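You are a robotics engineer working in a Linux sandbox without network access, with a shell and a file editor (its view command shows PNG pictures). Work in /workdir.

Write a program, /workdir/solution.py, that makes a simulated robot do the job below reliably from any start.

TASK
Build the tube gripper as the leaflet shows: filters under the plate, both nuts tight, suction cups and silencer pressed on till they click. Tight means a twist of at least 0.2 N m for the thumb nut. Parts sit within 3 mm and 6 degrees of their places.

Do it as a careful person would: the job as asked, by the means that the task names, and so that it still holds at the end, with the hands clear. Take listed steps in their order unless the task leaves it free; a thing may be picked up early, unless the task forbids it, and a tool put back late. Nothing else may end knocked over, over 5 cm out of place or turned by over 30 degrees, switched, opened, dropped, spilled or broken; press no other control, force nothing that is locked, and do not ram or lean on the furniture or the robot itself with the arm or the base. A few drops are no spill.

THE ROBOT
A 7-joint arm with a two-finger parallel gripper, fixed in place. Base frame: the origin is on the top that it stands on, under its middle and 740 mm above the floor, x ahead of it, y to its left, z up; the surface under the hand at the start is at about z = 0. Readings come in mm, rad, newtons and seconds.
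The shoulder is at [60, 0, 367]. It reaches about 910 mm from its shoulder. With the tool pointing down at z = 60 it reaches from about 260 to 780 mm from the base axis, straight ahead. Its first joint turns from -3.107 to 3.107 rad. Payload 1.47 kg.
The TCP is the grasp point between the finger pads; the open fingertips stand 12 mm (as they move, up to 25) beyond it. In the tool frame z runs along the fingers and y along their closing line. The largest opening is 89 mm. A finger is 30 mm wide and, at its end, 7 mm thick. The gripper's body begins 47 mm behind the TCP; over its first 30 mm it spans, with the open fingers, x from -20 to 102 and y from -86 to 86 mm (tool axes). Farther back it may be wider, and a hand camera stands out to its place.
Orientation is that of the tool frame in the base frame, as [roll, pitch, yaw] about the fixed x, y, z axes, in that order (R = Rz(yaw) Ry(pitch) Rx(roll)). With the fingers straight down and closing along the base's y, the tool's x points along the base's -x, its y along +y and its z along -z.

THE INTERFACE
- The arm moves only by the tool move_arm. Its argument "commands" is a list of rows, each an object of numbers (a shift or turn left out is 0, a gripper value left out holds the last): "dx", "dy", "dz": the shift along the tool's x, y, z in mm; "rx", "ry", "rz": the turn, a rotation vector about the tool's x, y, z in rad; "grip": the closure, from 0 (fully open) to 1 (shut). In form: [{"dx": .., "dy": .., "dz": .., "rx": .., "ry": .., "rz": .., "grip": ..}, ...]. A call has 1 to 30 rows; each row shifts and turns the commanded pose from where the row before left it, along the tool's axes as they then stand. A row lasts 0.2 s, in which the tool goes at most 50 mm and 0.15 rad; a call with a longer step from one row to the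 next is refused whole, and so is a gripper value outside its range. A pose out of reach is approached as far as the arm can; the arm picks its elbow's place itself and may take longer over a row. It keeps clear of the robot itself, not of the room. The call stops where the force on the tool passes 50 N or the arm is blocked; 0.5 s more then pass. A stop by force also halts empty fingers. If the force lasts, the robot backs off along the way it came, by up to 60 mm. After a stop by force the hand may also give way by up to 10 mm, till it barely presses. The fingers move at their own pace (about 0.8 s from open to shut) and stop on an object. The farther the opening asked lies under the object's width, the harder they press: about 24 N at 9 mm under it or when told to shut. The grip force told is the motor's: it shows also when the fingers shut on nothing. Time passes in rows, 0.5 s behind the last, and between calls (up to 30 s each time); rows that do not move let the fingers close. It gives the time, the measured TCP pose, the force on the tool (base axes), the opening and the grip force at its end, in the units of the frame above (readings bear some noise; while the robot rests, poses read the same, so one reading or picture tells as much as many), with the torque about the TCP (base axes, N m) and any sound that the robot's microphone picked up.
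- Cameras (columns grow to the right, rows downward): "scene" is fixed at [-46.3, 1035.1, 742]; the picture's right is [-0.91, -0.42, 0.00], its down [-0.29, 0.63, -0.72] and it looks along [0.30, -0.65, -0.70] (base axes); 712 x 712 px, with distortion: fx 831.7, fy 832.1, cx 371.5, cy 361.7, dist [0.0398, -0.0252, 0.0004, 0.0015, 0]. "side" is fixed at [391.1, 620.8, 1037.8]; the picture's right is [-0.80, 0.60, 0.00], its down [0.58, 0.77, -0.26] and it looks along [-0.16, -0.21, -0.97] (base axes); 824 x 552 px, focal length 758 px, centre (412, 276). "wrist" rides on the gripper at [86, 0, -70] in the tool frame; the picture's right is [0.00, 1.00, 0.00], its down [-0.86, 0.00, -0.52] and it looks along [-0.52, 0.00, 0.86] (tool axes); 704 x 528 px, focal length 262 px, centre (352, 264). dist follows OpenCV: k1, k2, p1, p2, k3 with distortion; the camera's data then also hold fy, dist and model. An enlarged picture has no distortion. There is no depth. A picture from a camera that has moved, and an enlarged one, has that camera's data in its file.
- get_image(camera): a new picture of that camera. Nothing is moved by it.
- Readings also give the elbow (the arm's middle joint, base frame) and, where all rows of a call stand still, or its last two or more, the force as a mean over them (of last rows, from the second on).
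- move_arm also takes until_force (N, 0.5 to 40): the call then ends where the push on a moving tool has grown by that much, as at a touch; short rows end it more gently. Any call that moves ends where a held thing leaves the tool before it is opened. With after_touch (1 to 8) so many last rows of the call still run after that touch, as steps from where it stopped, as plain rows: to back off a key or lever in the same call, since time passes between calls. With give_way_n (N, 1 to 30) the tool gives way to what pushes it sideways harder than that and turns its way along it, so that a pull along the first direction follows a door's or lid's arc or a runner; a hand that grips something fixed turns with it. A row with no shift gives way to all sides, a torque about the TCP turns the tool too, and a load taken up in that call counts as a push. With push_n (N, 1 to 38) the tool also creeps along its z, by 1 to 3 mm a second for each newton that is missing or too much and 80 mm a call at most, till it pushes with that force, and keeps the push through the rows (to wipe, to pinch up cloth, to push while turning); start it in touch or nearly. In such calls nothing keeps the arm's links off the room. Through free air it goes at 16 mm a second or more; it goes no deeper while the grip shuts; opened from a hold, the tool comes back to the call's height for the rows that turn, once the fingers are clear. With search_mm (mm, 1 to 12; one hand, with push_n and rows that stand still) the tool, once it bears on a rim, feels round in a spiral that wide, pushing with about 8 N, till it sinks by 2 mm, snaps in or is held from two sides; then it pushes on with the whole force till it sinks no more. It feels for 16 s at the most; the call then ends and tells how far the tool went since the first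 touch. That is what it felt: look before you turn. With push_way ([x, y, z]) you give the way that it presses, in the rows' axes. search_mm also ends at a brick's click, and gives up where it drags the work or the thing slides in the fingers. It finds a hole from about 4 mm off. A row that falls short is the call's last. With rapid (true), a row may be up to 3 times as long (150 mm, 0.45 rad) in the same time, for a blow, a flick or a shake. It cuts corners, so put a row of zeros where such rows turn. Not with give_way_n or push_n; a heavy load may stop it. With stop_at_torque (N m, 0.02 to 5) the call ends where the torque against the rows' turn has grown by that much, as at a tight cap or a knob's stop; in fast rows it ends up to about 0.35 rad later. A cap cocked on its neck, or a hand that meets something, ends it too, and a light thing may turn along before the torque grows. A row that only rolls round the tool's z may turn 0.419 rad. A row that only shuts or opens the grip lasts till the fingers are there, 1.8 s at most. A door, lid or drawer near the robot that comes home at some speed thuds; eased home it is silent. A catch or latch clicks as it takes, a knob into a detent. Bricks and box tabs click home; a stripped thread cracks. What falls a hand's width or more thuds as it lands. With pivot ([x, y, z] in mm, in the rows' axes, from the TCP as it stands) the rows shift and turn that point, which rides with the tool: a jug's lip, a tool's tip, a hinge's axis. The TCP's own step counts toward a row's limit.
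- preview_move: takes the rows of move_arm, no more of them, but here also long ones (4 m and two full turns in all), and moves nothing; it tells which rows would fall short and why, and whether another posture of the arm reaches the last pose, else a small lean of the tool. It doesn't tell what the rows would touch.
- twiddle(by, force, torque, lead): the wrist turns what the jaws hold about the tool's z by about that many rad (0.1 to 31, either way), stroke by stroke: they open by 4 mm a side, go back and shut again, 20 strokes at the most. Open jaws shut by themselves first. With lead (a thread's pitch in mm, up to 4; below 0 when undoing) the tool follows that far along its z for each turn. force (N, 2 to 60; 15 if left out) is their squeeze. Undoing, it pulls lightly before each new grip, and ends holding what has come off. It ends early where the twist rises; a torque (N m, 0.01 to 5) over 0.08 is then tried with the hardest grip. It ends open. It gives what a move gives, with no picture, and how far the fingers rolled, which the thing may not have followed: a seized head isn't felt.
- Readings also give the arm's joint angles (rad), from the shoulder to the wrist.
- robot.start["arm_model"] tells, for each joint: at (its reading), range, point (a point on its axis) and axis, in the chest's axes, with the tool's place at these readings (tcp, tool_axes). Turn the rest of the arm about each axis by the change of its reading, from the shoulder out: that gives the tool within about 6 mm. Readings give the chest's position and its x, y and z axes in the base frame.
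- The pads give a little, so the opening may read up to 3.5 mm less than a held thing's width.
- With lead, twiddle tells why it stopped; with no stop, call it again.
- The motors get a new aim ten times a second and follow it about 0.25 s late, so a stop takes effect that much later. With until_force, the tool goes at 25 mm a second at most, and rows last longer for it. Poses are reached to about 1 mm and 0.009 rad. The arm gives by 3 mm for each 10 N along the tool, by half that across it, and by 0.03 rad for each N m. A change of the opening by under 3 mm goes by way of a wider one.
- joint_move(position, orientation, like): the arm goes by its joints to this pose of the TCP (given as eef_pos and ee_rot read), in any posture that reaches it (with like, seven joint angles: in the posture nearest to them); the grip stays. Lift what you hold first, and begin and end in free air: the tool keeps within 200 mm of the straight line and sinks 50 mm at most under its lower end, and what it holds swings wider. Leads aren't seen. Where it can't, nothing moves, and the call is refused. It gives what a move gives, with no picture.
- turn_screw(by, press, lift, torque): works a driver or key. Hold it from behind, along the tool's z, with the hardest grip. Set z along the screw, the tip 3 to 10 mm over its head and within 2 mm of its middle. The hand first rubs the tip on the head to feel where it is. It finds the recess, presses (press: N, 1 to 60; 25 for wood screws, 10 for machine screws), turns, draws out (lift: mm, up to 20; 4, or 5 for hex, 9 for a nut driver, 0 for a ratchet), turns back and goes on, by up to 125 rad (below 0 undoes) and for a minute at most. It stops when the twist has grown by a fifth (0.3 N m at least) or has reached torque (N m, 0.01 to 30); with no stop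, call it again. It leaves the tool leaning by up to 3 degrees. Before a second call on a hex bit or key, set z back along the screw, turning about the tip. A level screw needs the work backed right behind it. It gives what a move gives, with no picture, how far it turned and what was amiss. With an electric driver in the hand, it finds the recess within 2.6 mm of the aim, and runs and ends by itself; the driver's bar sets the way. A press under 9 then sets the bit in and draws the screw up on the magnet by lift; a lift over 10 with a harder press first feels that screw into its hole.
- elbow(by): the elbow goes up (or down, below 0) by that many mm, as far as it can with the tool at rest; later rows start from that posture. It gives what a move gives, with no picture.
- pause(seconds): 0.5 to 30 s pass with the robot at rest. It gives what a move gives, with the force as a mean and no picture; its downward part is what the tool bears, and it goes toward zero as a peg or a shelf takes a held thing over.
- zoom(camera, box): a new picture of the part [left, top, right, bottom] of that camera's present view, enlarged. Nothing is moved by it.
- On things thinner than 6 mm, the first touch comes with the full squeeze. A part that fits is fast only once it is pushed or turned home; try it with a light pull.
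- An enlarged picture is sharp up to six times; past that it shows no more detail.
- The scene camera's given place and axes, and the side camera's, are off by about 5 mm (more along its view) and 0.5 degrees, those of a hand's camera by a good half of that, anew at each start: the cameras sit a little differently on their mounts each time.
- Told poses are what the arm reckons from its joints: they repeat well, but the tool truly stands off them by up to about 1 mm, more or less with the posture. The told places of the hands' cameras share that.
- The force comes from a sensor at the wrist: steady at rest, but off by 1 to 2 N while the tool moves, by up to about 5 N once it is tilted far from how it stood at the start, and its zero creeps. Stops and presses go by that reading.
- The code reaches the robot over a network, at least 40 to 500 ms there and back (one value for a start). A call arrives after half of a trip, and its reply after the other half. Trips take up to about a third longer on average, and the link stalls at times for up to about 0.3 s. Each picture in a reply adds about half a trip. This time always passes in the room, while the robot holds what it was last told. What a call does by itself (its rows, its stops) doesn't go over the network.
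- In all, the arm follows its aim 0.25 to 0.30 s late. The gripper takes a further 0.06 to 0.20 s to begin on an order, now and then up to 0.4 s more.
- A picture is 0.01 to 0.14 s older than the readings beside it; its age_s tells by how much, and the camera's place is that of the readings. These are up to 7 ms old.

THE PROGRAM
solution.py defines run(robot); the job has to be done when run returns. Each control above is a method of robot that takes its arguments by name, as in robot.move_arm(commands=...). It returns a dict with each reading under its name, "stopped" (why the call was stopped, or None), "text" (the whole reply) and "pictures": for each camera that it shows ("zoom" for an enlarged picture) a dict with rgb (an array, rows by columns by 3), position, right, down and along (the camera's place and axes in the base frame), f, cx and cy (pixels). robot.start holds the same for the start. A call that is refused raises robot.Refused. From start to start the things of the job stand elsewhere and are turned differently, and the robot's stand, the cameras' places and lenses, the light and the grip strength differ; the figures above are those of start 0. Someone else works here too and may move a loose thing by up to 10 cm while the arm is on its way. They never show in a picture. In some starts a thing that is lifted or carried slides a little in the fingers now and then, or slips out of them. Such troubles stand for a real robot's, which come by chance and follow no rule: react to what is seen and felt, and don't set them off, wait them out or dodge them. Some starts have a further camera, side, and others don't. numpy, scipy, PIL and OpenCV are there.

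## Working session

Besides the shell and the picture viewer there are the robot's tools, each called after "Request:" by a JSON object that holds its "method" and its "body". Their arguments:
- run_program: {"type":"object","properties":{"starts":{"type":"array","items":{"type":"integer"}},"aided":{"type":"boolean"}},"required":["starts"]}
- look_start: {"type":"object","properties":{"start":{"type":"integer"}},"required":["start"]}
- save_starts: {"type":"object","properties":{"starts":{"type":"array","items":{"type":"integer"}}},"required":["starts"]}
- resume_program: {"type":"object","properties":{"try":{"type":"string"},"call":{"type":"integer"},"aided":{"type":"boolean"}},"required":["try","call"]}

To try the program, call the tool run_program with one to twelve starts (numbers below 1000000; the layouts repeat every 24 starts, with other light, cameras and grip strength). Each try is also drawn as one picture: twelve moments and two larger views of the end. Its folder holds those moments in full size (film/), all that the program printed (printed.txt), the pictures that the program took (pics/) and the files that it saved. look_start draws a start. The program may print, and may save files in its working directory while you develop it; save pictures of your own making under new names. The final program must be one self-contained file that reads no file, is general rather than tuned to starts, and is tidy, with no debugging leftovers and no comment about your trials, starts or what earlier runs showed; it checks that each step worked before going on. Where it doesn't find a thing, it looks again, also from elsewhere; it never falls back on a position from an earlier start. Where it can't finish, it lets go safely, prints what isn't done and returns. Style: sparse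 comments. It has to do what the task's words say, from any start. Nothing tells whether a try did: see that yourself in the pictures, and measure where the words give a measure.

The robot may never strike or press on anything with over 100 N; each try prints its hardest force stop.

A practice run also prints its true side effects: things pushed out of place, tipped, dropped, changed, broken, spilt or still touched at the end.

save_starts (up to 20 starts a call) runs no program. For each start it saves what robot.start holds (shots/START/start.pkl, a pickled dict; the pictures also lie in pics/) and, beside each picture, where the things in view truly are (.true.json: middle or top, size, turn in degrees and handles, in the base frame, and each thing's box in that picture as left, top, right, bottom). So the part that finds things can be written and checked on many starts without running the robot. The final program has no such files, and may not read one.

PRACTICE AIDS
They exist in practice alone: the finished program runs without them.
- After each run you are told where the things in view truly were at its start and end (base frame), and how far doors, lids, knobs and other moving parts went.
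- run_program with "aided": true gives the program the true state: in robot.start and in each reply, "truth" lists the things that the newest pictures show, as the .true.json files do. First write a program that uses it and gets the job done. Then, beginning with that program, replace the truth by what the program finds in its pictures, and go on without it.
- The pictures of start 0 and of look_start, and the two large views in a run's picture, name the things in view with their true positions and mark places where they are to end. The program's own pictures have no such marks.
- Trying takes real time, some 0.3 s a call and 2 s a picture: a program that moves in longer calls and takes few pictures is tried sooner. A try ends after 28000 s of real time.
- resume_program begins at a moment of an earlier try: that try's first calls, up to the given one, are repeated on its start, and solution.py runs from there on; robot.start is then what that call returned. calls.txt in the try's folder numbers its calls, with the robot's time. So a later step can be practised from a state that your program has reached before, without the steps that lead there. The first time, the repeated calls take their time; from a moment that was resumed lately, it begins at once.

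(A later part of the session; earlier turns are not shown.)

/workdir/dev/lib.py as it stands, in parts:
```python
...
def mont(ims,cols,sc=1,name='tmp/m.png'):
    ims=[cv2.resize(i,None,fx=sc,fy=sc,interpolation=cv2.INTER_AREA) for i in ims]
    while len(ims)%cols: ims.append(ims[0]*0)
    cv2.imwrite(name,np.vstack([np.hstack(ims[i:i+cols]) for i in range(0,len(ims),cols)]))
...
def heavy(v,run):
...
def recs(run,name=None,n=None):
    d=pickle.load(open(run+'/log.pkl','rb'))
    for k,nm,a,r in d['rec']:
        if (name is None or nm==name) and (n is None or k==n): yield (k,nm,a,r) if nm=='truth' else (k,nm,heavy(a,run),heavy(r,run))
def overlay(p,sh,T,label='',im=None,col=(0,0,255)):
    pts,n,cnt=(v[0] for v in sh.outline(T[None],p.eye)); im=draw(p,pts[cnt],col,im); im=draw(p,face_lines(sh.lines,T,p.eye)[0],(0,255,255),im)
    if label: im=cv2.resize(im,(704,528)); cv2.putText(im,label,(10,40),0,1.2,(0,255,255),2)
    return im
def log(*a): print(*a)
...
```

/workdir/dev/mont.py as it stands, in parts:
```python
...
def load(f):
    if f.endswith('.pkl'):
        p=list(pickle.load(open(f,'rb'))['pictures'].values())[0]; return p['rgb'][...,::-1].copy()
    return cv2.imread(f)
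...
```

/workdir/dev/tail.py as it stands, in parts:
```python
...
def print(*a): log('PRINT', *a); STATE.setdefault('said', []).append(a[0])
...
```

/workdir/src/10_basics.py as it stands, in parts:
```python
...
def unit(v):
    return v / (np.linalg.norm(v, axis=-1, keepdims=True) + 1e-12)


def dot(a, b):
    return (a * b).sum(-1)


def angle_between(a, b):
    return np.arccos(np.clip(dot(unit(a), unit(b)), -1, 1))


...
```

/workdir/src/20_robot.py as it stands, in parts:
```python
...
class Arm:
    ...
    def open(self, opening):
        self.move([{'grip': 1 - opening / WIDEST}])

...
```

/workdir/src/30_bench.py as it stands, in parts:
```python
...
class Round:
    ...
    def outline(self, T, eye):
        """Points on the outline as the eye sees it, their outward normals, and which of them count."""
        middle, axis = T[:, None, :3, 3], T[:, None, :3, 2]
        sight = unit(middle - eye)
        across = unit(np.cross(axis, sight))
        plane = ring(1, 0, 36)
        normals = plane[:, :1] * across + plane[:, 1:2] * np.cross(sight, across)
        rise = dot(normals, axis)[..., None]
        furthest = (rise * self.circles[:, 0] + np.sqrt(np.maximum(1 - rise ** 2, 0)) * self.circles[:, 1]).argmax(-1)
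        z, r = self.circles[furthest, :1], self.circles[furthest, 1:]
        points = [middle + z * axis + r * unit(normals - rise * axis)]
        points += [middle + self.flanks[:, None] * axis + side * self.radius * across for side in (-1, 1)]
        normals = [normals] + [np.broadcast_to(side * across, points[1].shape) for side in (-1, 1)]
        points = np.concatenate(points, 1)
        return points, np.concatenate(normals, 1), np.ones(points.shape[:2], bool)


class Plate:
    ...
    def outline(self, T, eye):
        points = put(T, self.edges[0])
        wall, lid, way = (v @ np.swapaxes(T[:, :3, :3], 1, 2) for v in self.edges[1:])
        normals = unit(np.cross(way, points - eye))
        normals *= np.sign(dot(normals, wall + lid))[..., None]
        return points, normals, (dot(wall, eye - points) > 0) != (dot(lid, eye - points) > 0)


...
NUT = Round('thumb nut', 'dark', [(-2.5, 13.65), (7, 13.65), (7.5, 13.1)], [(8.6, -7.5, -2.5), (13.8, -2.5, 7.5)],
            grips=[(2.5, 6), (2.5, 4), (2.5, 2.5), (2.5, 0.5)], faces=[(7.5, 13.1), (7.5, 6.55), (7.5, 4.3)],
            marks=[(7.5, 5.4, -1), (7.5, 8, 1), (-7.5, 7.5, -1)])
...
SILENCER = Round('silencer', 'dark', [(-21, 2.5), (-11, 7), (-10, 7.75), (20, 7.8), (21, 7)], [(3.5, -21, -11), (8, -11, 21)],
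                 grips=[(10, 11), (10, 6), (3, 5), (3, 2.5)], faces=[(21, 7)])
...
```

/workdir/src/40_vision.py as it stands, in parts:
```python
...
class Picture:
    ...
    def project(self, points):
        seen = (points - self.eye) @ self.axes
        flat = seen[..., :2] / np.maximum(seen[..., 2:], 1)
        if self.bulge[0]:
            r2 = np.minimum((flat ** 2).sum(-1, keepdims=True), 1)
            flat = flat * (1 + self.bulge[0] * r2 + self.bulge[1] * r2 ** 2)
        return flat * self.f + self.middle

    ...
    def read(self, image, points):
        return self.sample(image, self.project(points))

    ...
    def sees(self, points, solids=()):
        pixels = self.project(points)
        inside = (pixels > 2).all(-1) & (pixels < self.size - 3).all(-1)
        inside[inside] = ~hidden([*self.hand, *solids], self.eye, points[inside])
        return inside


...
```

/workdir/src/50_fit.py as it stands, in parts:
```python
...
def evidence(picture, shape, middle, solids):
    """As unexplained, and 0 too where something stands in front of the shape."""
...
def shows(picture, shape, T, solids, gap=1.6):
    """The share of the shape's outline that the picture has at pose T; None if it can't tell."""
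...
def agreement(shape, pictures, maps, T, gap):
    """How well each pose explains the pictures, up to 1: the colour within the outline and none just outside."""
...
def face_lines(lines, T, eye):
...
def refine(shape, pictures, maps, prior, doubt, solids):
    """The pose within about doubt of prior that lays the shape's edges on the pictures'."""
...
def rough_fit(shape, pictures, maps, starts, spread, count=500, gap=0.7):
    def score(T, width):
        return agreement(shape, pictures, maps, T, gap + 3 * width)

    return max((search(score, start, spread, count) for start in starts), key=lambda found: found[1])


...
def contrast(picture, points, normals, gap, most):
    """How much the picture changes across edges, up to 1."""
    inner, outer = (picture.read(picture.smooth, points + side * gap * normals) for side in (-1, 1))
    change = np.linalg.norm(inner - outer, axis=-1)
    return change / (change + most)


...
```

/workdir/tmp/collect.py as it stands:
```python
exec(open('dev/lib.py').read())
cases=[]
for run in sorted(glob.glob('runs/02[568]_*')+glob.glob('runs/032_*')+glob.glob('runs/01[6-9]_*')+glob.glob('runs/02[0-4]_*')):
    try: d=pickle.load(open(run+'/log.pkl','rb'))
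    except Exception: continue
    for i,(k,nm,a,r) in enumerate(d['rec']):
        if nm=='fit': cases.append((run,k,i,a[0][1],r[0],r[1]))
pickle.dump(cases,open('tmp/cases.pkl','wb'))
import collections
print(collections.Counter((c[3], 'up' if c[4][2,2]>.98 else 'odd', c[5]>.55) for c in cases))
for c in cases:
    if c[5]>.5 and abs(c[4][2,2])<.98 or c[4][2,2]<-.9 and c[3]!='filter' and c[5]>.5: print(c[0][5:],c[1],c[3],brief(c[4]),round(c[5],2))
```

```bash
cd /workdir; sed -i "s/enumerate(d\['rec'\])/enumerate(d.get('rec',[]))/" tmp/collect.py; python tmp/collect.py
```

```text
Counter({('suction cup', 'up', np.True_): 250, ('silencer', 'odd', np.False_): 161, ('filter', 'up', np.True_): 96, ('thumb nut', 'up', np.True_): 85, ('filter', 'odd', np.True_): 83, ('thumb nut', 'odd', np.False_): 71, ('suction cup', 'odd', np.True_): 49, ('silencer', 'up', np.True_): 41, ('cup plate', 'up', np.True_): 37, ('silencer', 'odd', np.True_): 34, ('thumb nut', 'odd', np.True_): 22, ('cup plate', 'odd', np.False_): 19, ('cup plate', 'odd', np.True_): 18, ('silencer', 'up', np.False_): 9, ('thumb nut', 'up', np.False_): 3, ('cup plate', 'up', np.False_): 2, ('suction cup', 'odd', np.False_): 1})
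019_start28 97 cup plate [ 84.26 372.2   25.09]/19.6 0.94
019_start28 103 cup plate [ 84.41 373.08  25.59]/19.8 0.96
019_start28 109 cup plate [ 84.36 372.6   25.41]/19.4 0.94
019_start28 115 cup plate [ 84.29 373.14  25.64]/19.9 0.95
019_start28 121 cup plate [ 84.2  372.64  25.1 ]/19.3 0.95
019_start28 127 cup plate [ 84.29 372.96  25.53]/19.9 0.96
019_start28 133 cup plate [ 84.27 372.48  25.21]/19.6 0.94
019_start28 139 cup plate [ 84.34 373.09  25.57]/19.8 0.95
025_start25 162 silencer [400.79   9.09   9.42]/28.0 0.51
025_start25 366 thumb nut [319.06 133.42  31.23]/97.1 0.69
025_start25 404 thumb nut [143.11 506.06   8.  ]/71.9 0.51
025_start25 408 silencer [147.42 499.19   8.11]/89.9 0.57
025_start25 420 silencer [147.45 499.06   8.17]/89.4 0.56
025_start25 432 silencer [147.41 499.18   8.25]/88.9 0.62
025_start25 444 silencer [147.65 499.08   8.28]/89.4 0.56
025_start25 456 silencer [147.53 498.91   8.52]/89.0 0.65
025_start25 468 silencer [147.6  499.12   8.34]/89.6 0.56
025_start25 480 silencer [147.36 498.89   8.13]/88.9 0.64
025_start25 492 silencer [147.43 498.89   8.11]/89.0 0.6
025_start25 504 silencer [147.62 498.89   8.49]/89.1 0.64
025_start25 516 silencer [147.43 498.85   8.31]/89.7 0.59
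025_start25 528 silencer [147.38 498.96   8.34]/88.5 0.64
025_start26 110 cup plate [354.96 733.12  21.07]/17.4 0.88
025_start26 267 suction cup [465.53 520.85  10.35]/94.4 1.0
025_start26 480 thumb nut [122.63 522.51   7.39]/62.6 0.5
025_start26 480 silencer [125.13 518.32   4.84]/116.8 0.54
025_start26 492 thumb nut [122.62 522.57   7.08]/63.9 0.55
025_start26 492 silencer [122.41 520.27   7.86]/90.0 0.55
025_start26 504 silencer [122.57 520.33   7.96]/90.1 0.63
025_start26 516 silencer [121.97 520.58   8.18]/90.0 0.68
025_start26 528 silencer [122.08 520.21   8.01]/89.7 0.5
025_start26 540 silencer [125.16 518.36   4.5 ]/115.6 0.56
025_start26 552 thumb nut [122.38 522.43   7.13]/65.7 0.65
025_start26 552 silencer [124.75 518.44   4.69]/116.5 0.57
025_start26 621 thumb nut [126.67 520.53   1.22]/70.2 0.59
025_start26 621 silencer [122.16 520.44   8.12]/89.9 0.72
025_start26 633 silencer [122.09 520.35   7.85]/89.1 0.58
025_start27 129 filter [463.54  28.13  59.15]/56.9 0.99
025_start27 141 filter [463.34  28.    59.35]/56.2 0.97
025_start27 162 filter [466.07  29.75  52.34]/36.3 0.69
025_start27 174 filter [463.25  35.88  52.38]/46.0 0.64
025_start27 186 filter [464.49  35.85  53.46]/49.0 0.62
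025_start27 198 filter [459.78  31.18  52.66]/48.4 0.66
025_start27 210 filter [463.19  27.48  62.16]/136.0 0.64
025_start27 220 filter [463.45  27.44  61.83]/139.0 0.64
025_start27 230 filter [465.17  35.36  52.81]/47.5 0.64
025_start27 242 filter [460.69  34.63  52.6 ]/133.3 0.62
025_start27 254 filter [461.86  35.49  52.64]/47.4 0.68
025_start27 266 filter [463.88  35.85  53.02]/48.8 0.67
025_start27 278 filter [459.54  32.04  53.18]/130.2 0.68
025_start27 290 filter [463.77  35.8   52.81]/46.0 0.62
025_start27 302 filter [463.3   35.35  51.54]/33.6 0.62
025_start28 100 cup plate [ 84.45 373.07  25.44]/20.0 0.96
025_start29 375 suction cup [ 470.65 -103.01   12.24]/179.7 0.94
025_start29 435 suction cup [ 471.04 -103.05   12.74]/179.2 1.0
025_start29 447 suction cup [ 470.42 -103.18   12.24]/179.7 1.0
025_start29 459 suction cup [ 470.62 -103.09   12.4 ]/179.3 0.95
025_start29 471 suction cup [ 470.67 -103.09   12.31]/178.9 1.0
025_start29 483 suction cup [ 470.95 -103.15   12.62]/179.1 1.0
025_start29 495 suction cup [ 470.65 -103.28   12.49]/179.6 1.0
025_start29 507 suction cup [ 470.84 -103.13   12.61]/179.6 1.0
025_start29 519 suction cup [ 470.47 -103.06   12.28]/179.1 0.99
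025_start29 531 suction cup [ 470.21 -102.85   12.25]/179.6 1.0
025_start29 543 suction cup [ 470.4  -103.02   12.58]/179.6 1.0
025_start29 555 suction cup [ 470.42 -103.07   12.53]/179.9 1.0
025_start29 567 suction cup [ 470.7  -102.86   12.41]/178.9 0.93
025_start31 398 thumb nut [478.14 -35.08  15.36]/135.3 0.69
025_start31 398 silencer [472.07 -37.7    5.1 ]/68.3 0.57
025_start32 122 cup plate [730.39 394.73  20.87]/21.8 0.81
025_start32 232 suction cup [307.76 188.66  11.28]/89.6 0.93
025_start32 369 suction cup [307.76 189.    11.51]/90.2 1.0
025_start32 381 suction cup [308.02 188.7   11.57]/89.8 1.0
025_start32 393 suction cup [307.94 188.66  11.27]/91.1 1.0
025_start32 405 suction cup [307.82 188.55  11.14]/90.3 1.0
025_start32 417 suction cup [308.04 188.76  11.07]/89.1 1.0
025_start32 429 suction cup [308.17 188.79  11.53]/91.3 1.0
025_start32 441 suction cup [308.05 188.94  11.4 ]/90.6 1.0
025_start32 453 suction cup [308.04 188.68  11.41]/90.4 1.0
025_start32 465 suction cup [308.07 189.    11.6 ]/89.7 1.0
025_start32 477 suction cup [308.07 188.65  11.38]/90.4 1.0
025_start32 489 suction cup [307.95 188.67  11.02]/89.1 1.0
025_start32 501 suction cup [308.04 188.78  11.53]/90.4 1.0
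025_start33 378 thumb nut [ 543.45 -268.59   26.4 ]/84.8 0.66
025_start33 449 silencer [ 384.73 -288.65    5.49]/90.6 0.63
025_start33 461 thumb nut [ 384.88 -293.95   13.49]/122.3 0.69
025_start33 461 silencer [ 384.22 -290.98    8.03]/90.4 0.7
025_start33 473 silencer [ 384.55 -291.29    8.52]/89.5 0.53
025_start33 485 silencer [ 382.75 -286.82    5.47]/81.6 0.51
025_start33 495 silencer [ 384.84 -288.43    5.3 ]/90.8 0.6
025_start33 507 thumb nut [ 384.92 -293.87   13.33]/120.4 0.64
025_start33 507 silencer [ 384.33 -290.88    7.98]/90.0 0.73
025_start33 519 silencer [ 384.47 -290.93    8.31]/89.5 0.62
025_start33 531 silencer [ 382.46 -286.1     5.36]/80.6 0.54
025_start33 541 silencer [ 384.84 -288.75    5.49]/90.6 0.59
025_start33 553 thumb nut [ 386.65 -291.28    6.95]/61.3 0.51
025_start33 553 silencer [ 384.36 -290.7     8.12]/90.0 0.76
025_start33 565 silencer [ 382.63 -286.26    5.39]/80.7 0.56
025_start33 575 silencer [ 384.92 -288.3     5.13]/90.8 0.62
025_start33 587 thumb nut [ 384.79 -293.56   13.55]/119.6 0.66
025_start33 587 silencer [ 384.37 -290.59    8.55]/90.0 0.73
025_start33 599 silencer [ 382.61 -287.09    5.53]/81.8 0.53
025_start33 609 silencer [ 384.66 -288.57    5.49]/90.9 0.63
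025_start34 107 filter [ 169.85 -463.48   59.41]/56.1 0.97
025_start34 119 filter [ 169.88 -463.19   59.38]/55.7 0.93
025_start35 144 thumb nut [354.27 169.93  10.49]/32.6 0.55
025_start35 353 thumb nut [412.36 149.64  26.65]/98.1 0.69
025_start35 415 silencer [ 361.7  -236.34    7.88]/89.9 0.56
025_start35 427 silencer [ 361.97 -236.38    8.08]/89.7 0.56
025_start35 439 silencer [ 361.93 -236.17    8.32]/89.8 0.51
025_start35 451 silencer [ 361.95 -236.13    8.21]/89.9 0.54
025_start35 463 silencer [ 362.09 -236.2     8.12]/90.0 0.55
025_start35 475 silencer [ 362.   -236.32    8.15]/89.8 0.55
025_start35 487 silencer [ 361.82 -236.41    7.78]/89.9 0.57
025_start35 499 silencer [ 362.2  -236.22    8.24]/89.7 0.53
025_start35 511 silencer [ 361.81 -236.39    8.09]/89.8 0.54
025_start35 523 silencer [ 361.92 -236.2     8.  ]/89.8 0.54
025_start35 535 silencer [ 362.15 -236.32    8.11]/89.8 0.52
026_start36 128 silencer [ -64.58 -367.74    3.96]/27.8 0.51
026_start36 159 silencer [ 183.19 -416.24    4.76]/35.9 0.52
026_start37 117 cup plate [ 593.89 -372.93   19.5 ]/11.8 0.82
026_start37 141 thumb nut [ -19.34 -299.96   10.47]/26.8 0.75
026_start37 252 suction cup [ 380.39 -419.05   10.95]/90.6 1.0
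026_start37 273 suction cup [ 460.49 -407.45   11.4 ]/89.8 0.99
026_start37 320 suction cup [ 212.3  -327.44   11.03]/88.7 0.93
026_start37 417 suction cup [467.31 -52.13  11.22]/88.9 0.99
026_start37 441 silencer [ 343.27 -427.14    7.63]/89.0 0.73
026_start37 460 silencer [ 549.53 -177.5     7.89]/89.6 0.56
026_start39 253 suction cup [ 747.56 -110.93   12.98]/179.4 0.99
026_start39 323 suction cup [ 473.18 -307.12   11.49]/89.1 0.93
026_start40 100 cup plate [341.27 553.6   18.19]/21.7 0.75
026_start41 362 suction cup [337.31 109.12  11.78]/89.5 0.99
026_start41 374 suction cup [337.09 109.34  11.28]/88.4 0.99
026_start41 398 suction cup [168.72 509.87  11.13]/90.3 1.0
028_start50 95 cup plate [354.3  734.35  21.74]/16.9 0.88
028_start52 119 cup plate [ 84.95 374.22  24.5 ]/21.1 0.95
028_start54 308 suction cup [587.91 411.7   11.23]/90.3 1.0
028_start55 131 silencer [ 132.89 -339.     14.71]/52.4 0.5
028_start56 95 cup plate [731.76 395.78  20.86]/23.0 0.97
028_start58 198 thumb nut [ 319.29 -247.95   14.42]/88.8 0.57
028_start58 208 thumb nut [ 318.94 -248.07   14.1 ]/89.3 0.64
028_start58 218 thumb nut [ 319.2  -247.52   14.2 ]/88.2 0.57
028_start58 228 thumb nut [ 319.14 -247.79   14.38]/88.9 0.64
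028_start58 238 thumb nut [ 319.22 -248.01   14.36]/89.0 0.6
028_start58 248 thumb nut [ 319.08 -247.68   14.42]/89.4 0.64
028_start58 258 thumb nut [ 315.05 -249.81   14.8 ]/89.1 0.73
028_start58 418 suction cup [  74.08 -506.58   12.8 ]/179.1 1.0
028_start58 443 suction cup [-133.59 -358.45   11.78]/89.7 0.98
028_start58 465 suction cup [ 358.25 -426.24   11.65]/89.8 1.0
028_start59 152 filter [ 64.51 490.11   8.14]/90.4 1.0
032_start61 123 thumb nut [ -18.62 -300.07   11.21]/27.2 0.86
032_start61 412 suction cup [ 213.54 -327.53   11.68]/85.4 0.97
032_start61 484 suction cup [ 552.58 -173.56   11.37]/88.6 1.0
032_start63 414 suction cup [ 746.79 -110.89   12.84]/179.4 0.99
032_start63 481 suction cup [ 472.03 -308.32   11.03]/89.7 0.97
032_start64 97 cup plate [340.2  553.31  19.15]/28.4 0.87
032_start66 95 cup plate [273.87 646.97  16.66]/13.2 0.95
032_start66 227 thumb nut [345.89  82.42  39.4 ]/100.2 0.5
032_start67 254 thumb nut [301.24 -67.47  10.92]/31.8 0.64
032_start68 235 thumb nut [188.49  -9.63  11.76]/133.8 0.67
032_start68 268 thumb nut [444.66 365.37   6.97]/176.7 0.74
032_start71 491 suction cup [257.34 366.1   79.31]/89.4 0.64
032_start71 503 suction cup [257.39 366.39  79.52]/89.4 0.78
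032_start71 525 suction cup [404.57 377.74  11.56]/89.6 1.0
032_start71 604 suction cup [476.6  224.45  11.31]/89.8 1.0
032_start71 627 suction cup [399.7  384.41  11.53]/91.6 0.98
```

```bash
cd /workdir; cat > tmp/v.py <<'E'
exec(open('dev/lib.py').read())
ims=[]
for run,n in (('runs/025_start25',456),('runs/025_start33',461),('runs/026_start37',460),('runs/028_start58',208)):
    k,nm,a,r=list(recs(run,'fit',n))[-1 if n!=208 else 0]
    for p in a[1]:
        sh,T=a[0],r[0]
        u=p.project(T[:3,3]).astype(int); x,y=np.clip(u-[100,75],0,p.size-[200,150])
        ims.append(cv2.resize(overlay(p,sh,T)[y:y+150,x:x+200],(400,300)))
        ims.append(cv2.resize(np.dstack([((evidence(p,sh,T[:3,3],a[4])+1)*127).astype(np.uint8)]*3)[y:y+150,x:x+200],(400,300)))
mont(ims,4,.8)
E
python tmp/v.py
```

```text
(no output)
```

View /workdir/tmp/m.png

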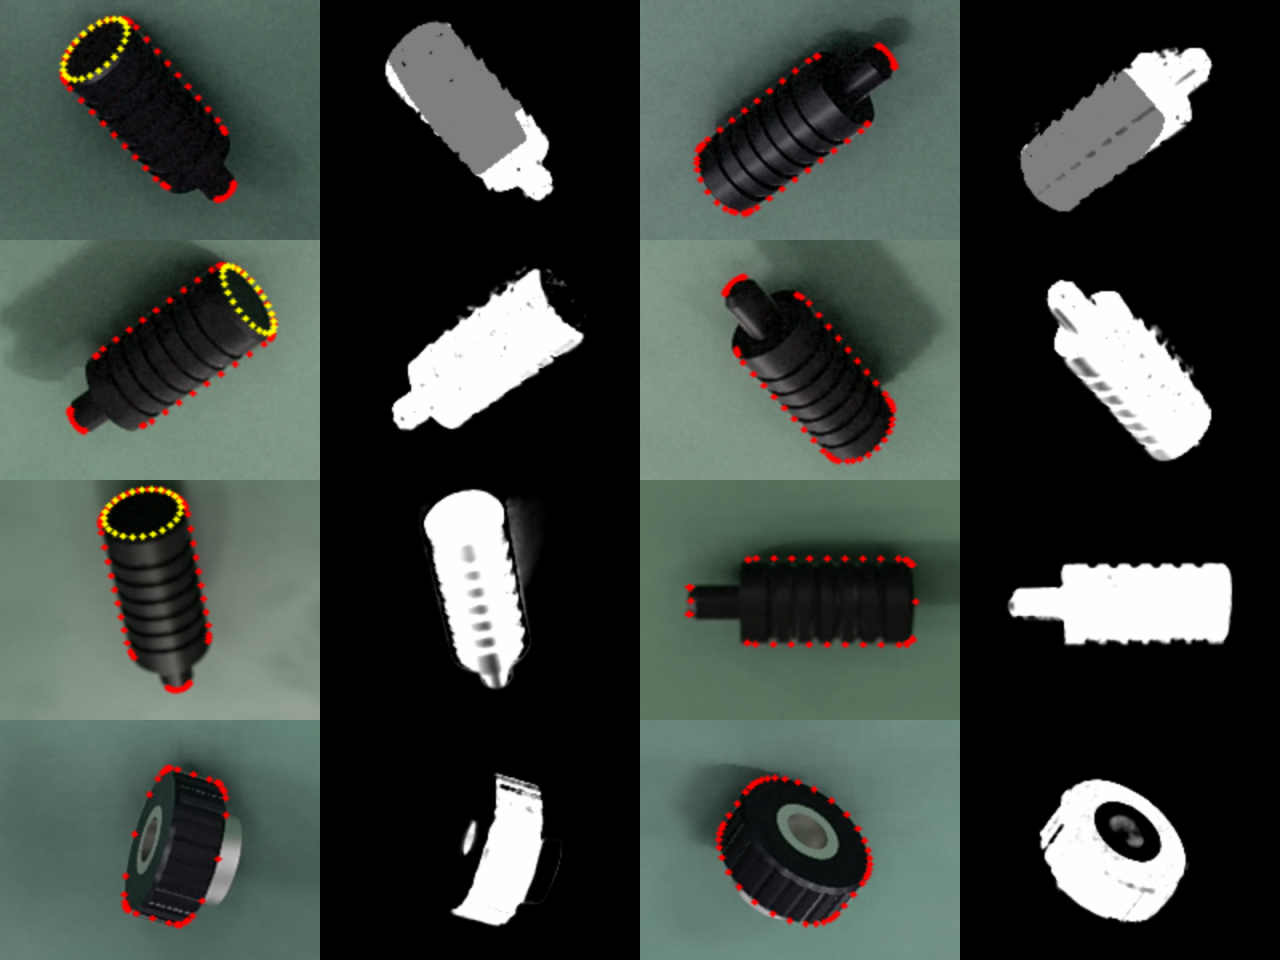

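```bash
cd /workdir; python - <<'E'
def sub(p,a,b):
    s=open(p).read(); assert s.count(a)==1,(p,a,s.count(a)); open(p,'w').write(s.replace(a,b))
sub('src/30_bench.py',"normals = plane[:, :1] * across + plane[:, 1:2] * np.cross(sight, across)","normals = unit(plane[:, :1] * across * (np.abs(dot(axis, sight))[..., None] + 0.1) + plane[:, 1:2] * np.cross(sight, across))")
E
cat > tmp/t_hyp.py <<'E'
exec(open('dev/lib.py').read())
cases=pickle.load(open('tmp/cases.pkl','rb'))
seen={}; todo=[]
for run,k,i,name,T,q in cases:
    if name not in ('thumb nut','silencer') or (run,k) in seen: continue
    near=sum(r==run and np.linalg.norm(p-T[:3,3])<15 for (r,_),p in seen.items())
    seen[run,k]=T[:3,3]
    if near<4 or run.endswith('66'): todo.append((run,k,i))
def sharp(shape,pictures,T,solids):
    out=[]
    for p in pictures:
        pts,n,c=(v[0] for v in shape.outline(T[None],p.eye)); rim,ac=face_lines(shape.lines,T,p.eye)
        o=[]
        for P,N in ((pts[c],n[c]),(rim,ac)):
            s=p.sees(P+2*unit(p.eye-P),solids) if len(P) else np.zeros(0,bool)
            o.append(contrast(p,P[s],N[s],0.5,25) if s.any() else np.zeros(0))
        out.append(o)
    return out
res=[]; cache={}
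for run,k,i in todo[int(sys.argv[1])::2]:
    if run not in cache: cache={run:pickle.load(open(run+'/log.pkl','rb'))}
    _,pics,starts,spread,solids=heavy(cache[run]['rec'][i][2],run)
    solids=[s for s in solids if not(s.colour=='dark' and s.round and s.half[0]<15 and np.linalg.norm(s.frame[:3,3]-starts[0][:3,3])<30)]
    hyp=[]
    for shape in (NUT,SILENCER):
        maps=[evidence(p,shape,starts[0][:3,3],solids) for p in pics]
        for st in starts:
            T,r=rough_fit(shape,pics,maps,[st],spread); T=refine(shape,pics,maps,T,np.array(spread)/3+.003,solids)
            hyp.append((shape.name,T,r,agreement(shape,pics,maps,T[None],1.)[0],sharp(shape,pics,T,solids),[shows(p,shape,T,solids) for p in pics]))
    res.append((run,k,i,hyp))
pickle.dump(res,open(f'tmp/hyp{sys.argv[1]}.pkl','wb')); print(len(res))
E
export OMP_NUM_THREADS=1; time (python tmp/t_hyp.py 0 & python tmp/t_hyp.py 1; wait)
```

```text
101
101
real	3m52.037s
user	7m30.790s
sys	0m1.010s
```

```bash
cd /workdir; cat > tmp/t_rank.py <<'E'
exec(open('dev/lib.py').read())
res=pickle.load(open('tmp/hyp0.pkl','rb'))+pickle.load(open('tmp/hyp1.pkl','rb')); res.sort(key=lambda r:r[:2])
def sh(h): 
    v=np.concatenate([np.concatenate(o) for o in h[4]]); return v.mean() if len(v) else 0
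def same(a,b): return a[0]==b[0] and np.linalg.norm(a[1][:3,3]-b[1][:3,3])<2.5 and angle_between(a[1][:3,2],b[1][:3,2])<.25
n=0
for run,k,i,hyp in res:
    f=lambda h:h[3]+1.5*sh(h)
    best=max(hyp,key=f); other=max((h for h in hyp if not same(h,best)),key=f); col=max(hyp,key=lambda h:h[3]); oc=max((h for h in hyp if not same(h,best)),key=lambda h:h[3])
    if f(best)-f(other)<.2 or not same(best,col) or best[3]<.55 or best[3]-oc[3]<.1 or sh(best)<.62:
        print(run[5:8],run[-2:],k,best[0][:3],np.round(best[1][:3,3]).astype(int),int(np.degrees(angle_between(best[1][:3,2],Z))),f'a{best[3]:.2f} s{sh(best):.2f} |',other[0][:3],int(np.degrees(angle_between(other[1][:3,2],Z))),f'a{other[3]:.2f} s{sh(other):.2f} | a{oc[3]:.2f}',[s if s is None else round(float(s),1) for s in best[5]])
    else: n+=1
print(n,'clear')
E
python tmp/t_rank.py
```

```text
025 25 404 thu [140 503   9] 115 a0.48 s0.54 | thu 91 a0.52 s0.44 | a0.52 [0.6, 0.7]
025 25 420 thu [146 497   9] 118 a0.62 s0.56 | sil 115 a0.59 s0.56 | a0.60 [0.7, 0.7]
025 26 442 sil [122 520   8] 88 a0.41 s0.65 | sil 91 a0.41 s0.47 | a0.46 [0.7, 0.8]
025 26 452 sil [122 520   8] 89 a0.63 s0.72 | sil 83 a0.55 s0.55 | a0.55 [1.0, 1.0]
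025 26 464 sil [131 520  12] 60 a0.40 s0.38 | sil 106 a0.27 s0.46 | a0.42 [0.8, 0.3]
025 26 468 sil [122 520   8] 89 a0.46 s0.67 | thu 118 a0.35 s0.53 | a0.51 [0.7, 0.7]
025 26 480 sil [122 520   8] 89 a0.50 s0.70 | sil 115 a0.54 s0.57 | a0.55 [1.0, 0.7]
025 31 334 sil [ 416 -342   21] 0 a0.72 s0.53 | sil 178 a0.66 s0.53 | a0.66 [1.0, 1.0]
025 31 398 sil [473 -38   6] 57 a0.72 s0.50 | thu 134 a0.67 s0.51 | a0.67 [1.0, 0.7]
025 31 406 sil [ 224 -494   23] 100 a0.15 s0.30 | sil 143 a0.16 s0.26 | a0.35 [0.0, 0.6]
025 33 378 sil [ 543 -271   21] 0 a0.46 s0.75 | thu 94 a0.61 s0.41 | a0.62 [0.5, 0.9]
025 33 389 thu [480 117  11] 100 a0.40 s0.54 | thu 79 a0.35 s0.53 | a0.40 [0.9, 0.9]
025 33 449 sil [ 385 -292    3] 97 a0.58 s0.68 | sil 85 a0.55 s0.60 | a0.55 [0.9, 0.9]
025 33 461 sil [ 384 -291    8] 89 a0.71 s0.73 | sil 114 a0.63 s0.58 | a0.68 [0.7, 1.0]
025 33 473 sil [ 385 -291    8] 89 a0.56 s0.71 | sil 141 a0.44 s0.57 | a0.57 [0.7, 0.8]
025 33 485 sil [ 392 -287   -2] 142 a0.44 s0.57 | sil 114 a0.52 s0.47 | a0.57 [0.6, 0.8]
025 35 353 sil [409 147  21] 0 a0.85 s0.64 | sil 178 a0.66 s0.63 | a0.66 [1.0, 1.0]
025 35 409 thu [ 77 330   5] 150 a-0.00 s0.08 | thu 163 a-0.00 s0.08 | a-0.00 [0.0, 0.0]
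025 35 415 sil [ 362 -236    8] 89 a0.68 s0.65 | sil 95 a0.55 s0.62 | a0.55 [0.9, 1.0]
025 35 439 sil [ 362 -236    8] 89 a0.62 s0.67 | sil 91 a0.53 s0.54 | a0.53 [0.6, 1.0]
026 37 141 thu [ -19 -300   10] 26 a0.73 s0.68 | thu 151 a0.64 s0.61 | a0.65 [0.9, 0.9]
026 37 441 sil [ 343 -427    8] 88 a0.74 s0.54 | sil 91 a0.52 s0.45 | a0.52 [0.9, 0.9]
026 37 460 sil [ 550 -177    8] 89 a0.56 s0.66 | sil 111 a0.47 s0.59 | a0.54 [1.0, 0.8]
026 40 126 thu [338  97  14] 3 a0.65 s0.81 | thu 178 a0.54 s0.82 | a0.54 [1.0, 0.9]
026 44 157 thu [407 254   8] 1 a0.67 s0.71 | thu 14 a0.60 s0.58 | a0.60 [0.8, 1.0]
028 48 368 sil [371 286  21] 0 a0.85 s0.61 | sil 178 a0.67 s0.56 | a0.67 [1.0, 0.9]
028 53 357 thu [ 573 -554   17] 110 a0.25 s0.15 | thu 118 a0.18 s0.19 | a0.23 [None, None]
028 54 393 thu [524 284  -9] 79 a0.19 s0.82 | thu 82 a0.21 s0.58 | a0.21 [None, None]
028 55 347 sil [ 418 -342   22] 0 a0.58 s0.65 | sil 177 a0.42 s0.59 | a0.51 [0.9, 0.9]
028 56 337 sil [230  91  21] 0 a0.88 s0.77 | thu 99 a0.80 s0.60 | a0.80 [1.0, 1.0]
028 56 360 sil [380 170  55] 5 a0.43 s0.68 | sil 175 a0.37 s0.59 | a0.43 [0.9, 0.9]
028 57 345 sil [ 543 -272   21] 0 a0.85 s0.73 | thu 102 a0.79 s0.61 | a0.79 [1.0, 1.0]
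028 57 364 sil [ 536 -185   55] 0 a0.50 s0.73 | sil 177 a0.42 s0.62 | a0.45 [1.0, 1.0]
028 58 170 sil [ 191 -642   -3] 110 a0.11 s0.68 | thu 105 a0.39 s0.45 | a0.39 [None, 1.0]
028 58 174 thu [ 200 -392   15] 134 a0.46 s0.70 | thu 42 a0.43 s0.60 | a0.43 [0.9, 0.6]
028 58 198 thu [ 319 -248   14] 88 a0.63 s0.78 | thu 89 a0.54 s0.71 | a0.54 [0.5, 1.0]
028 58 208 thu [ 319 -248   14] 89 a0.67 s0.77 | thu 89 a0.57 s0.74 | a0.57 [0.5, 1.0]
028 58 218 thu [ 315 -250   15] 89 a0.49 s0.70 | thu 88 a0.57 s0.62 | a0.57 [0.8, 0.6]
028 58 228 thu [ 319 -248   14] 89 a0.66 s0.76 | thu 89 a0.57 s0.74 | a0.57 [1.0, 0.5]
028 58 510 sil [   2 -198   22] 0 a0.79 s0.76 | thu 100 a0.72 s0.67 | a0.72 [1.0, 1.0]
028 58 532 sil [ 136 -344   55] 0 a0.38 s0.78 | sil 147 a0.45 s0.54 | a0.45 [0.9, 1.0]
032 61 507 sil [ 359 -401   21] 0 a0.68 s0.71 | thu 102 a0.58 s0.60 | a0.60 [1.0, 0.9]
032 66 249 thu [357 285  15] 1 a0.28 s0.63 | thu 15 a0.22 s0.47 | a0.22 [None, 0.8]
032 66 273 thu [ 279 -315   38] 94 a0.12 s0.11 | sil 123 a-0.03 s0.12 | a-0.00 [0.2, 0.0]
032 66 277 thu [310 213  20] 166 a0.18 s0.47 | sil 69 a0.18 s0.25 | a0.18 [None, None]
032 66 326 thu [357 285  16] 1 a0.29 s0.64 | sil 102 a0.11 s0.52 | a0.19 [None, 0.9]
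032 66 348 thu [ 272 -308   38] 46 a0.10 s0.16 | sil 129 a0.04 s0.11 | a0.04 [0.0, 0.3]
032 66 352 thu [314 218  -8] 90 a0.27 s0.70 | thu 83 a0.24 s0.37 | a0.24 [None, None]
032 66 401 thu [357 285  16] 1 a0.28 s0.64 | sil 86 a0.12 s0.45 | a0.14 [None, 0.8]
032 66 449 thu [357 285  15] 1 a0.44 s0.65 | thu 81 a0.21 s0.52 | a0.26 [None, 1.0]
032 66 471 thu [357 285  15] 1 a0.30 s0.64 | thu 24 a0.21 s0.48 | a0.22 [0.8, None]
032 66 476 thu [547 573  22] 106 a0.26 s0.28 | sil 146 a0.14 s0.36 | a0.26 [None, None]
032 66 486 thu [433 648  -3] 127 a0.17 s0.54 | sil 95 a0.23 s0.46 | a0.24 [0.8, None]
032 66 490 sil [415 619  -8] 130 a0.20 s0.67 | sil 154 a0.17 s0.45 | a0.24 [None, 1.0]
032 66 557 thu [357 284  16] 1 a0.46 s0.66 | sil 139 a0.27 s0.39 | a0.27 [0.9, None]
032 66 809 sil [342  87  27] 0 a0.94 s0.80 | sil 176 a0.85 s0.72 | a0.85 [1.0, 1.0]
032 67 254 thu [301 -67  11] 31 a0.64 s0.75 | thu 146 a0.59 s0.71 | a0.59 [0.9, 0.8]
032 68 235 thu [189 -11   7] 0 a0.59 s0.70 | thu 177 a0.54 s0.60 | a0.54 [0.9, 0.8]
032 68 264 thu [526  97   6] 122 a0.31 s0.39 | thu 124 a0.32 s0.36 | a0.32 [0.3, None]
032 68 288 thu [451 379  12] 134 a0.28 s0.31 | thu 130 a0.21 s0.35 | a0.21 [0.3, 0.2]
032 70 534 sil [ 466 -115   55] 0 a0.27 s0.72 | sil 176 a0.24 s0.62 | a0.33 [0.9, 1.0]
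032 70 546 sil [531 -69   4] 98 a0.23 s0.35 | thu 85 a0.16 s0.36 | a0.22 [1.0, 0.6]
032 70 551 thu [733  -5  11] 117 a0.18 s0.58 | thu 82 a0.09 s0.64 | a0.19 [None, None]
032 70 573 sil [ 494 -113    9] 74 a0.12 s0.34 | sil 52 a0.11 s0.33 | a0.22 [0.9, 0.5]
032 70 597 sil [533 -67   4] 105 a0.13 s0.30 | sil 174 a0.16 s0.27 | a0.21 [0.9, 0.9]
032 70 628 thu [445 347   7] 136 a0.21 s0.24 | thu 87 a0.18 s0.25 | a0.18 [0.5, 0.6]
032 70 650 sil [ 495 -109    5] 123 a0.09 s0.43 | sil 27 a0.13 s0.35 | a0.19 [None, None]
032 70 674 sil [531 -68   2] 88 a0.23 s0.41 | sil 104 a0.11 s0.34 | a0.21 [0.8, 1.0]
032 70 707 thu [193 562  23] 101 a0.24 s0.12 | thu 152 a0.26 s0.07 | a0.26 [None, None]
032 70 729 thu [ 510 -109    2] 90 a0.26 s0.34 | sil 144 a0.18 s0.38 | a0.29 [0.8, None]
032 70 752 sil [535 -64   4] 106 a0.23 s0.37 | thu 104 a0.17 s0.31 | a0.20 [0.9, 1.0]
032 70 801 sil [ 494 -107    7] 24 a0.13 s0.34 | thu 98 a0.13 s0.32 | a0.22 [None, None]
032 70 852 thu [442 345  10] 160 a0.14 s0.24 | sil 95 a0.05 s0.27 | a0.16 [0.3, 0.6]
032 70 930 thu [138 486  37] 110 a-0.00 s0.06 | thu 118 a-0.00 s0.05 | a-0.00 [0.0, 0.0]
032 70 1003 thu [441 340  14] 134 a0.18 s0.23 | thu 169 a0.14 s0.23 | a0.17 [0.5, 0.3]
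032 70 1076 thu [462 340  14] 87 a0.16 s0.23 | sil 94 a0.07 s0.26 | a0.14 [0.1, 0.4]
032 70 1121 sil [534 -65   4] 99 a0.19 s0.23 | sil 74 a0.27 s0.18 | a0.27 [0.8, 0.8]
032 70 1152 thu [465 342  20] 87 a0.18 s0.22 | thu 141 a0.21 s0.20 | a0.21 [0.1, 0.6]
032 70 1295 thu [439 343   8] 149 a0.21 s0.25 | sil 100 a0.05 s0.27 | a0.17 [0.5, 0.5]
123 clear
```

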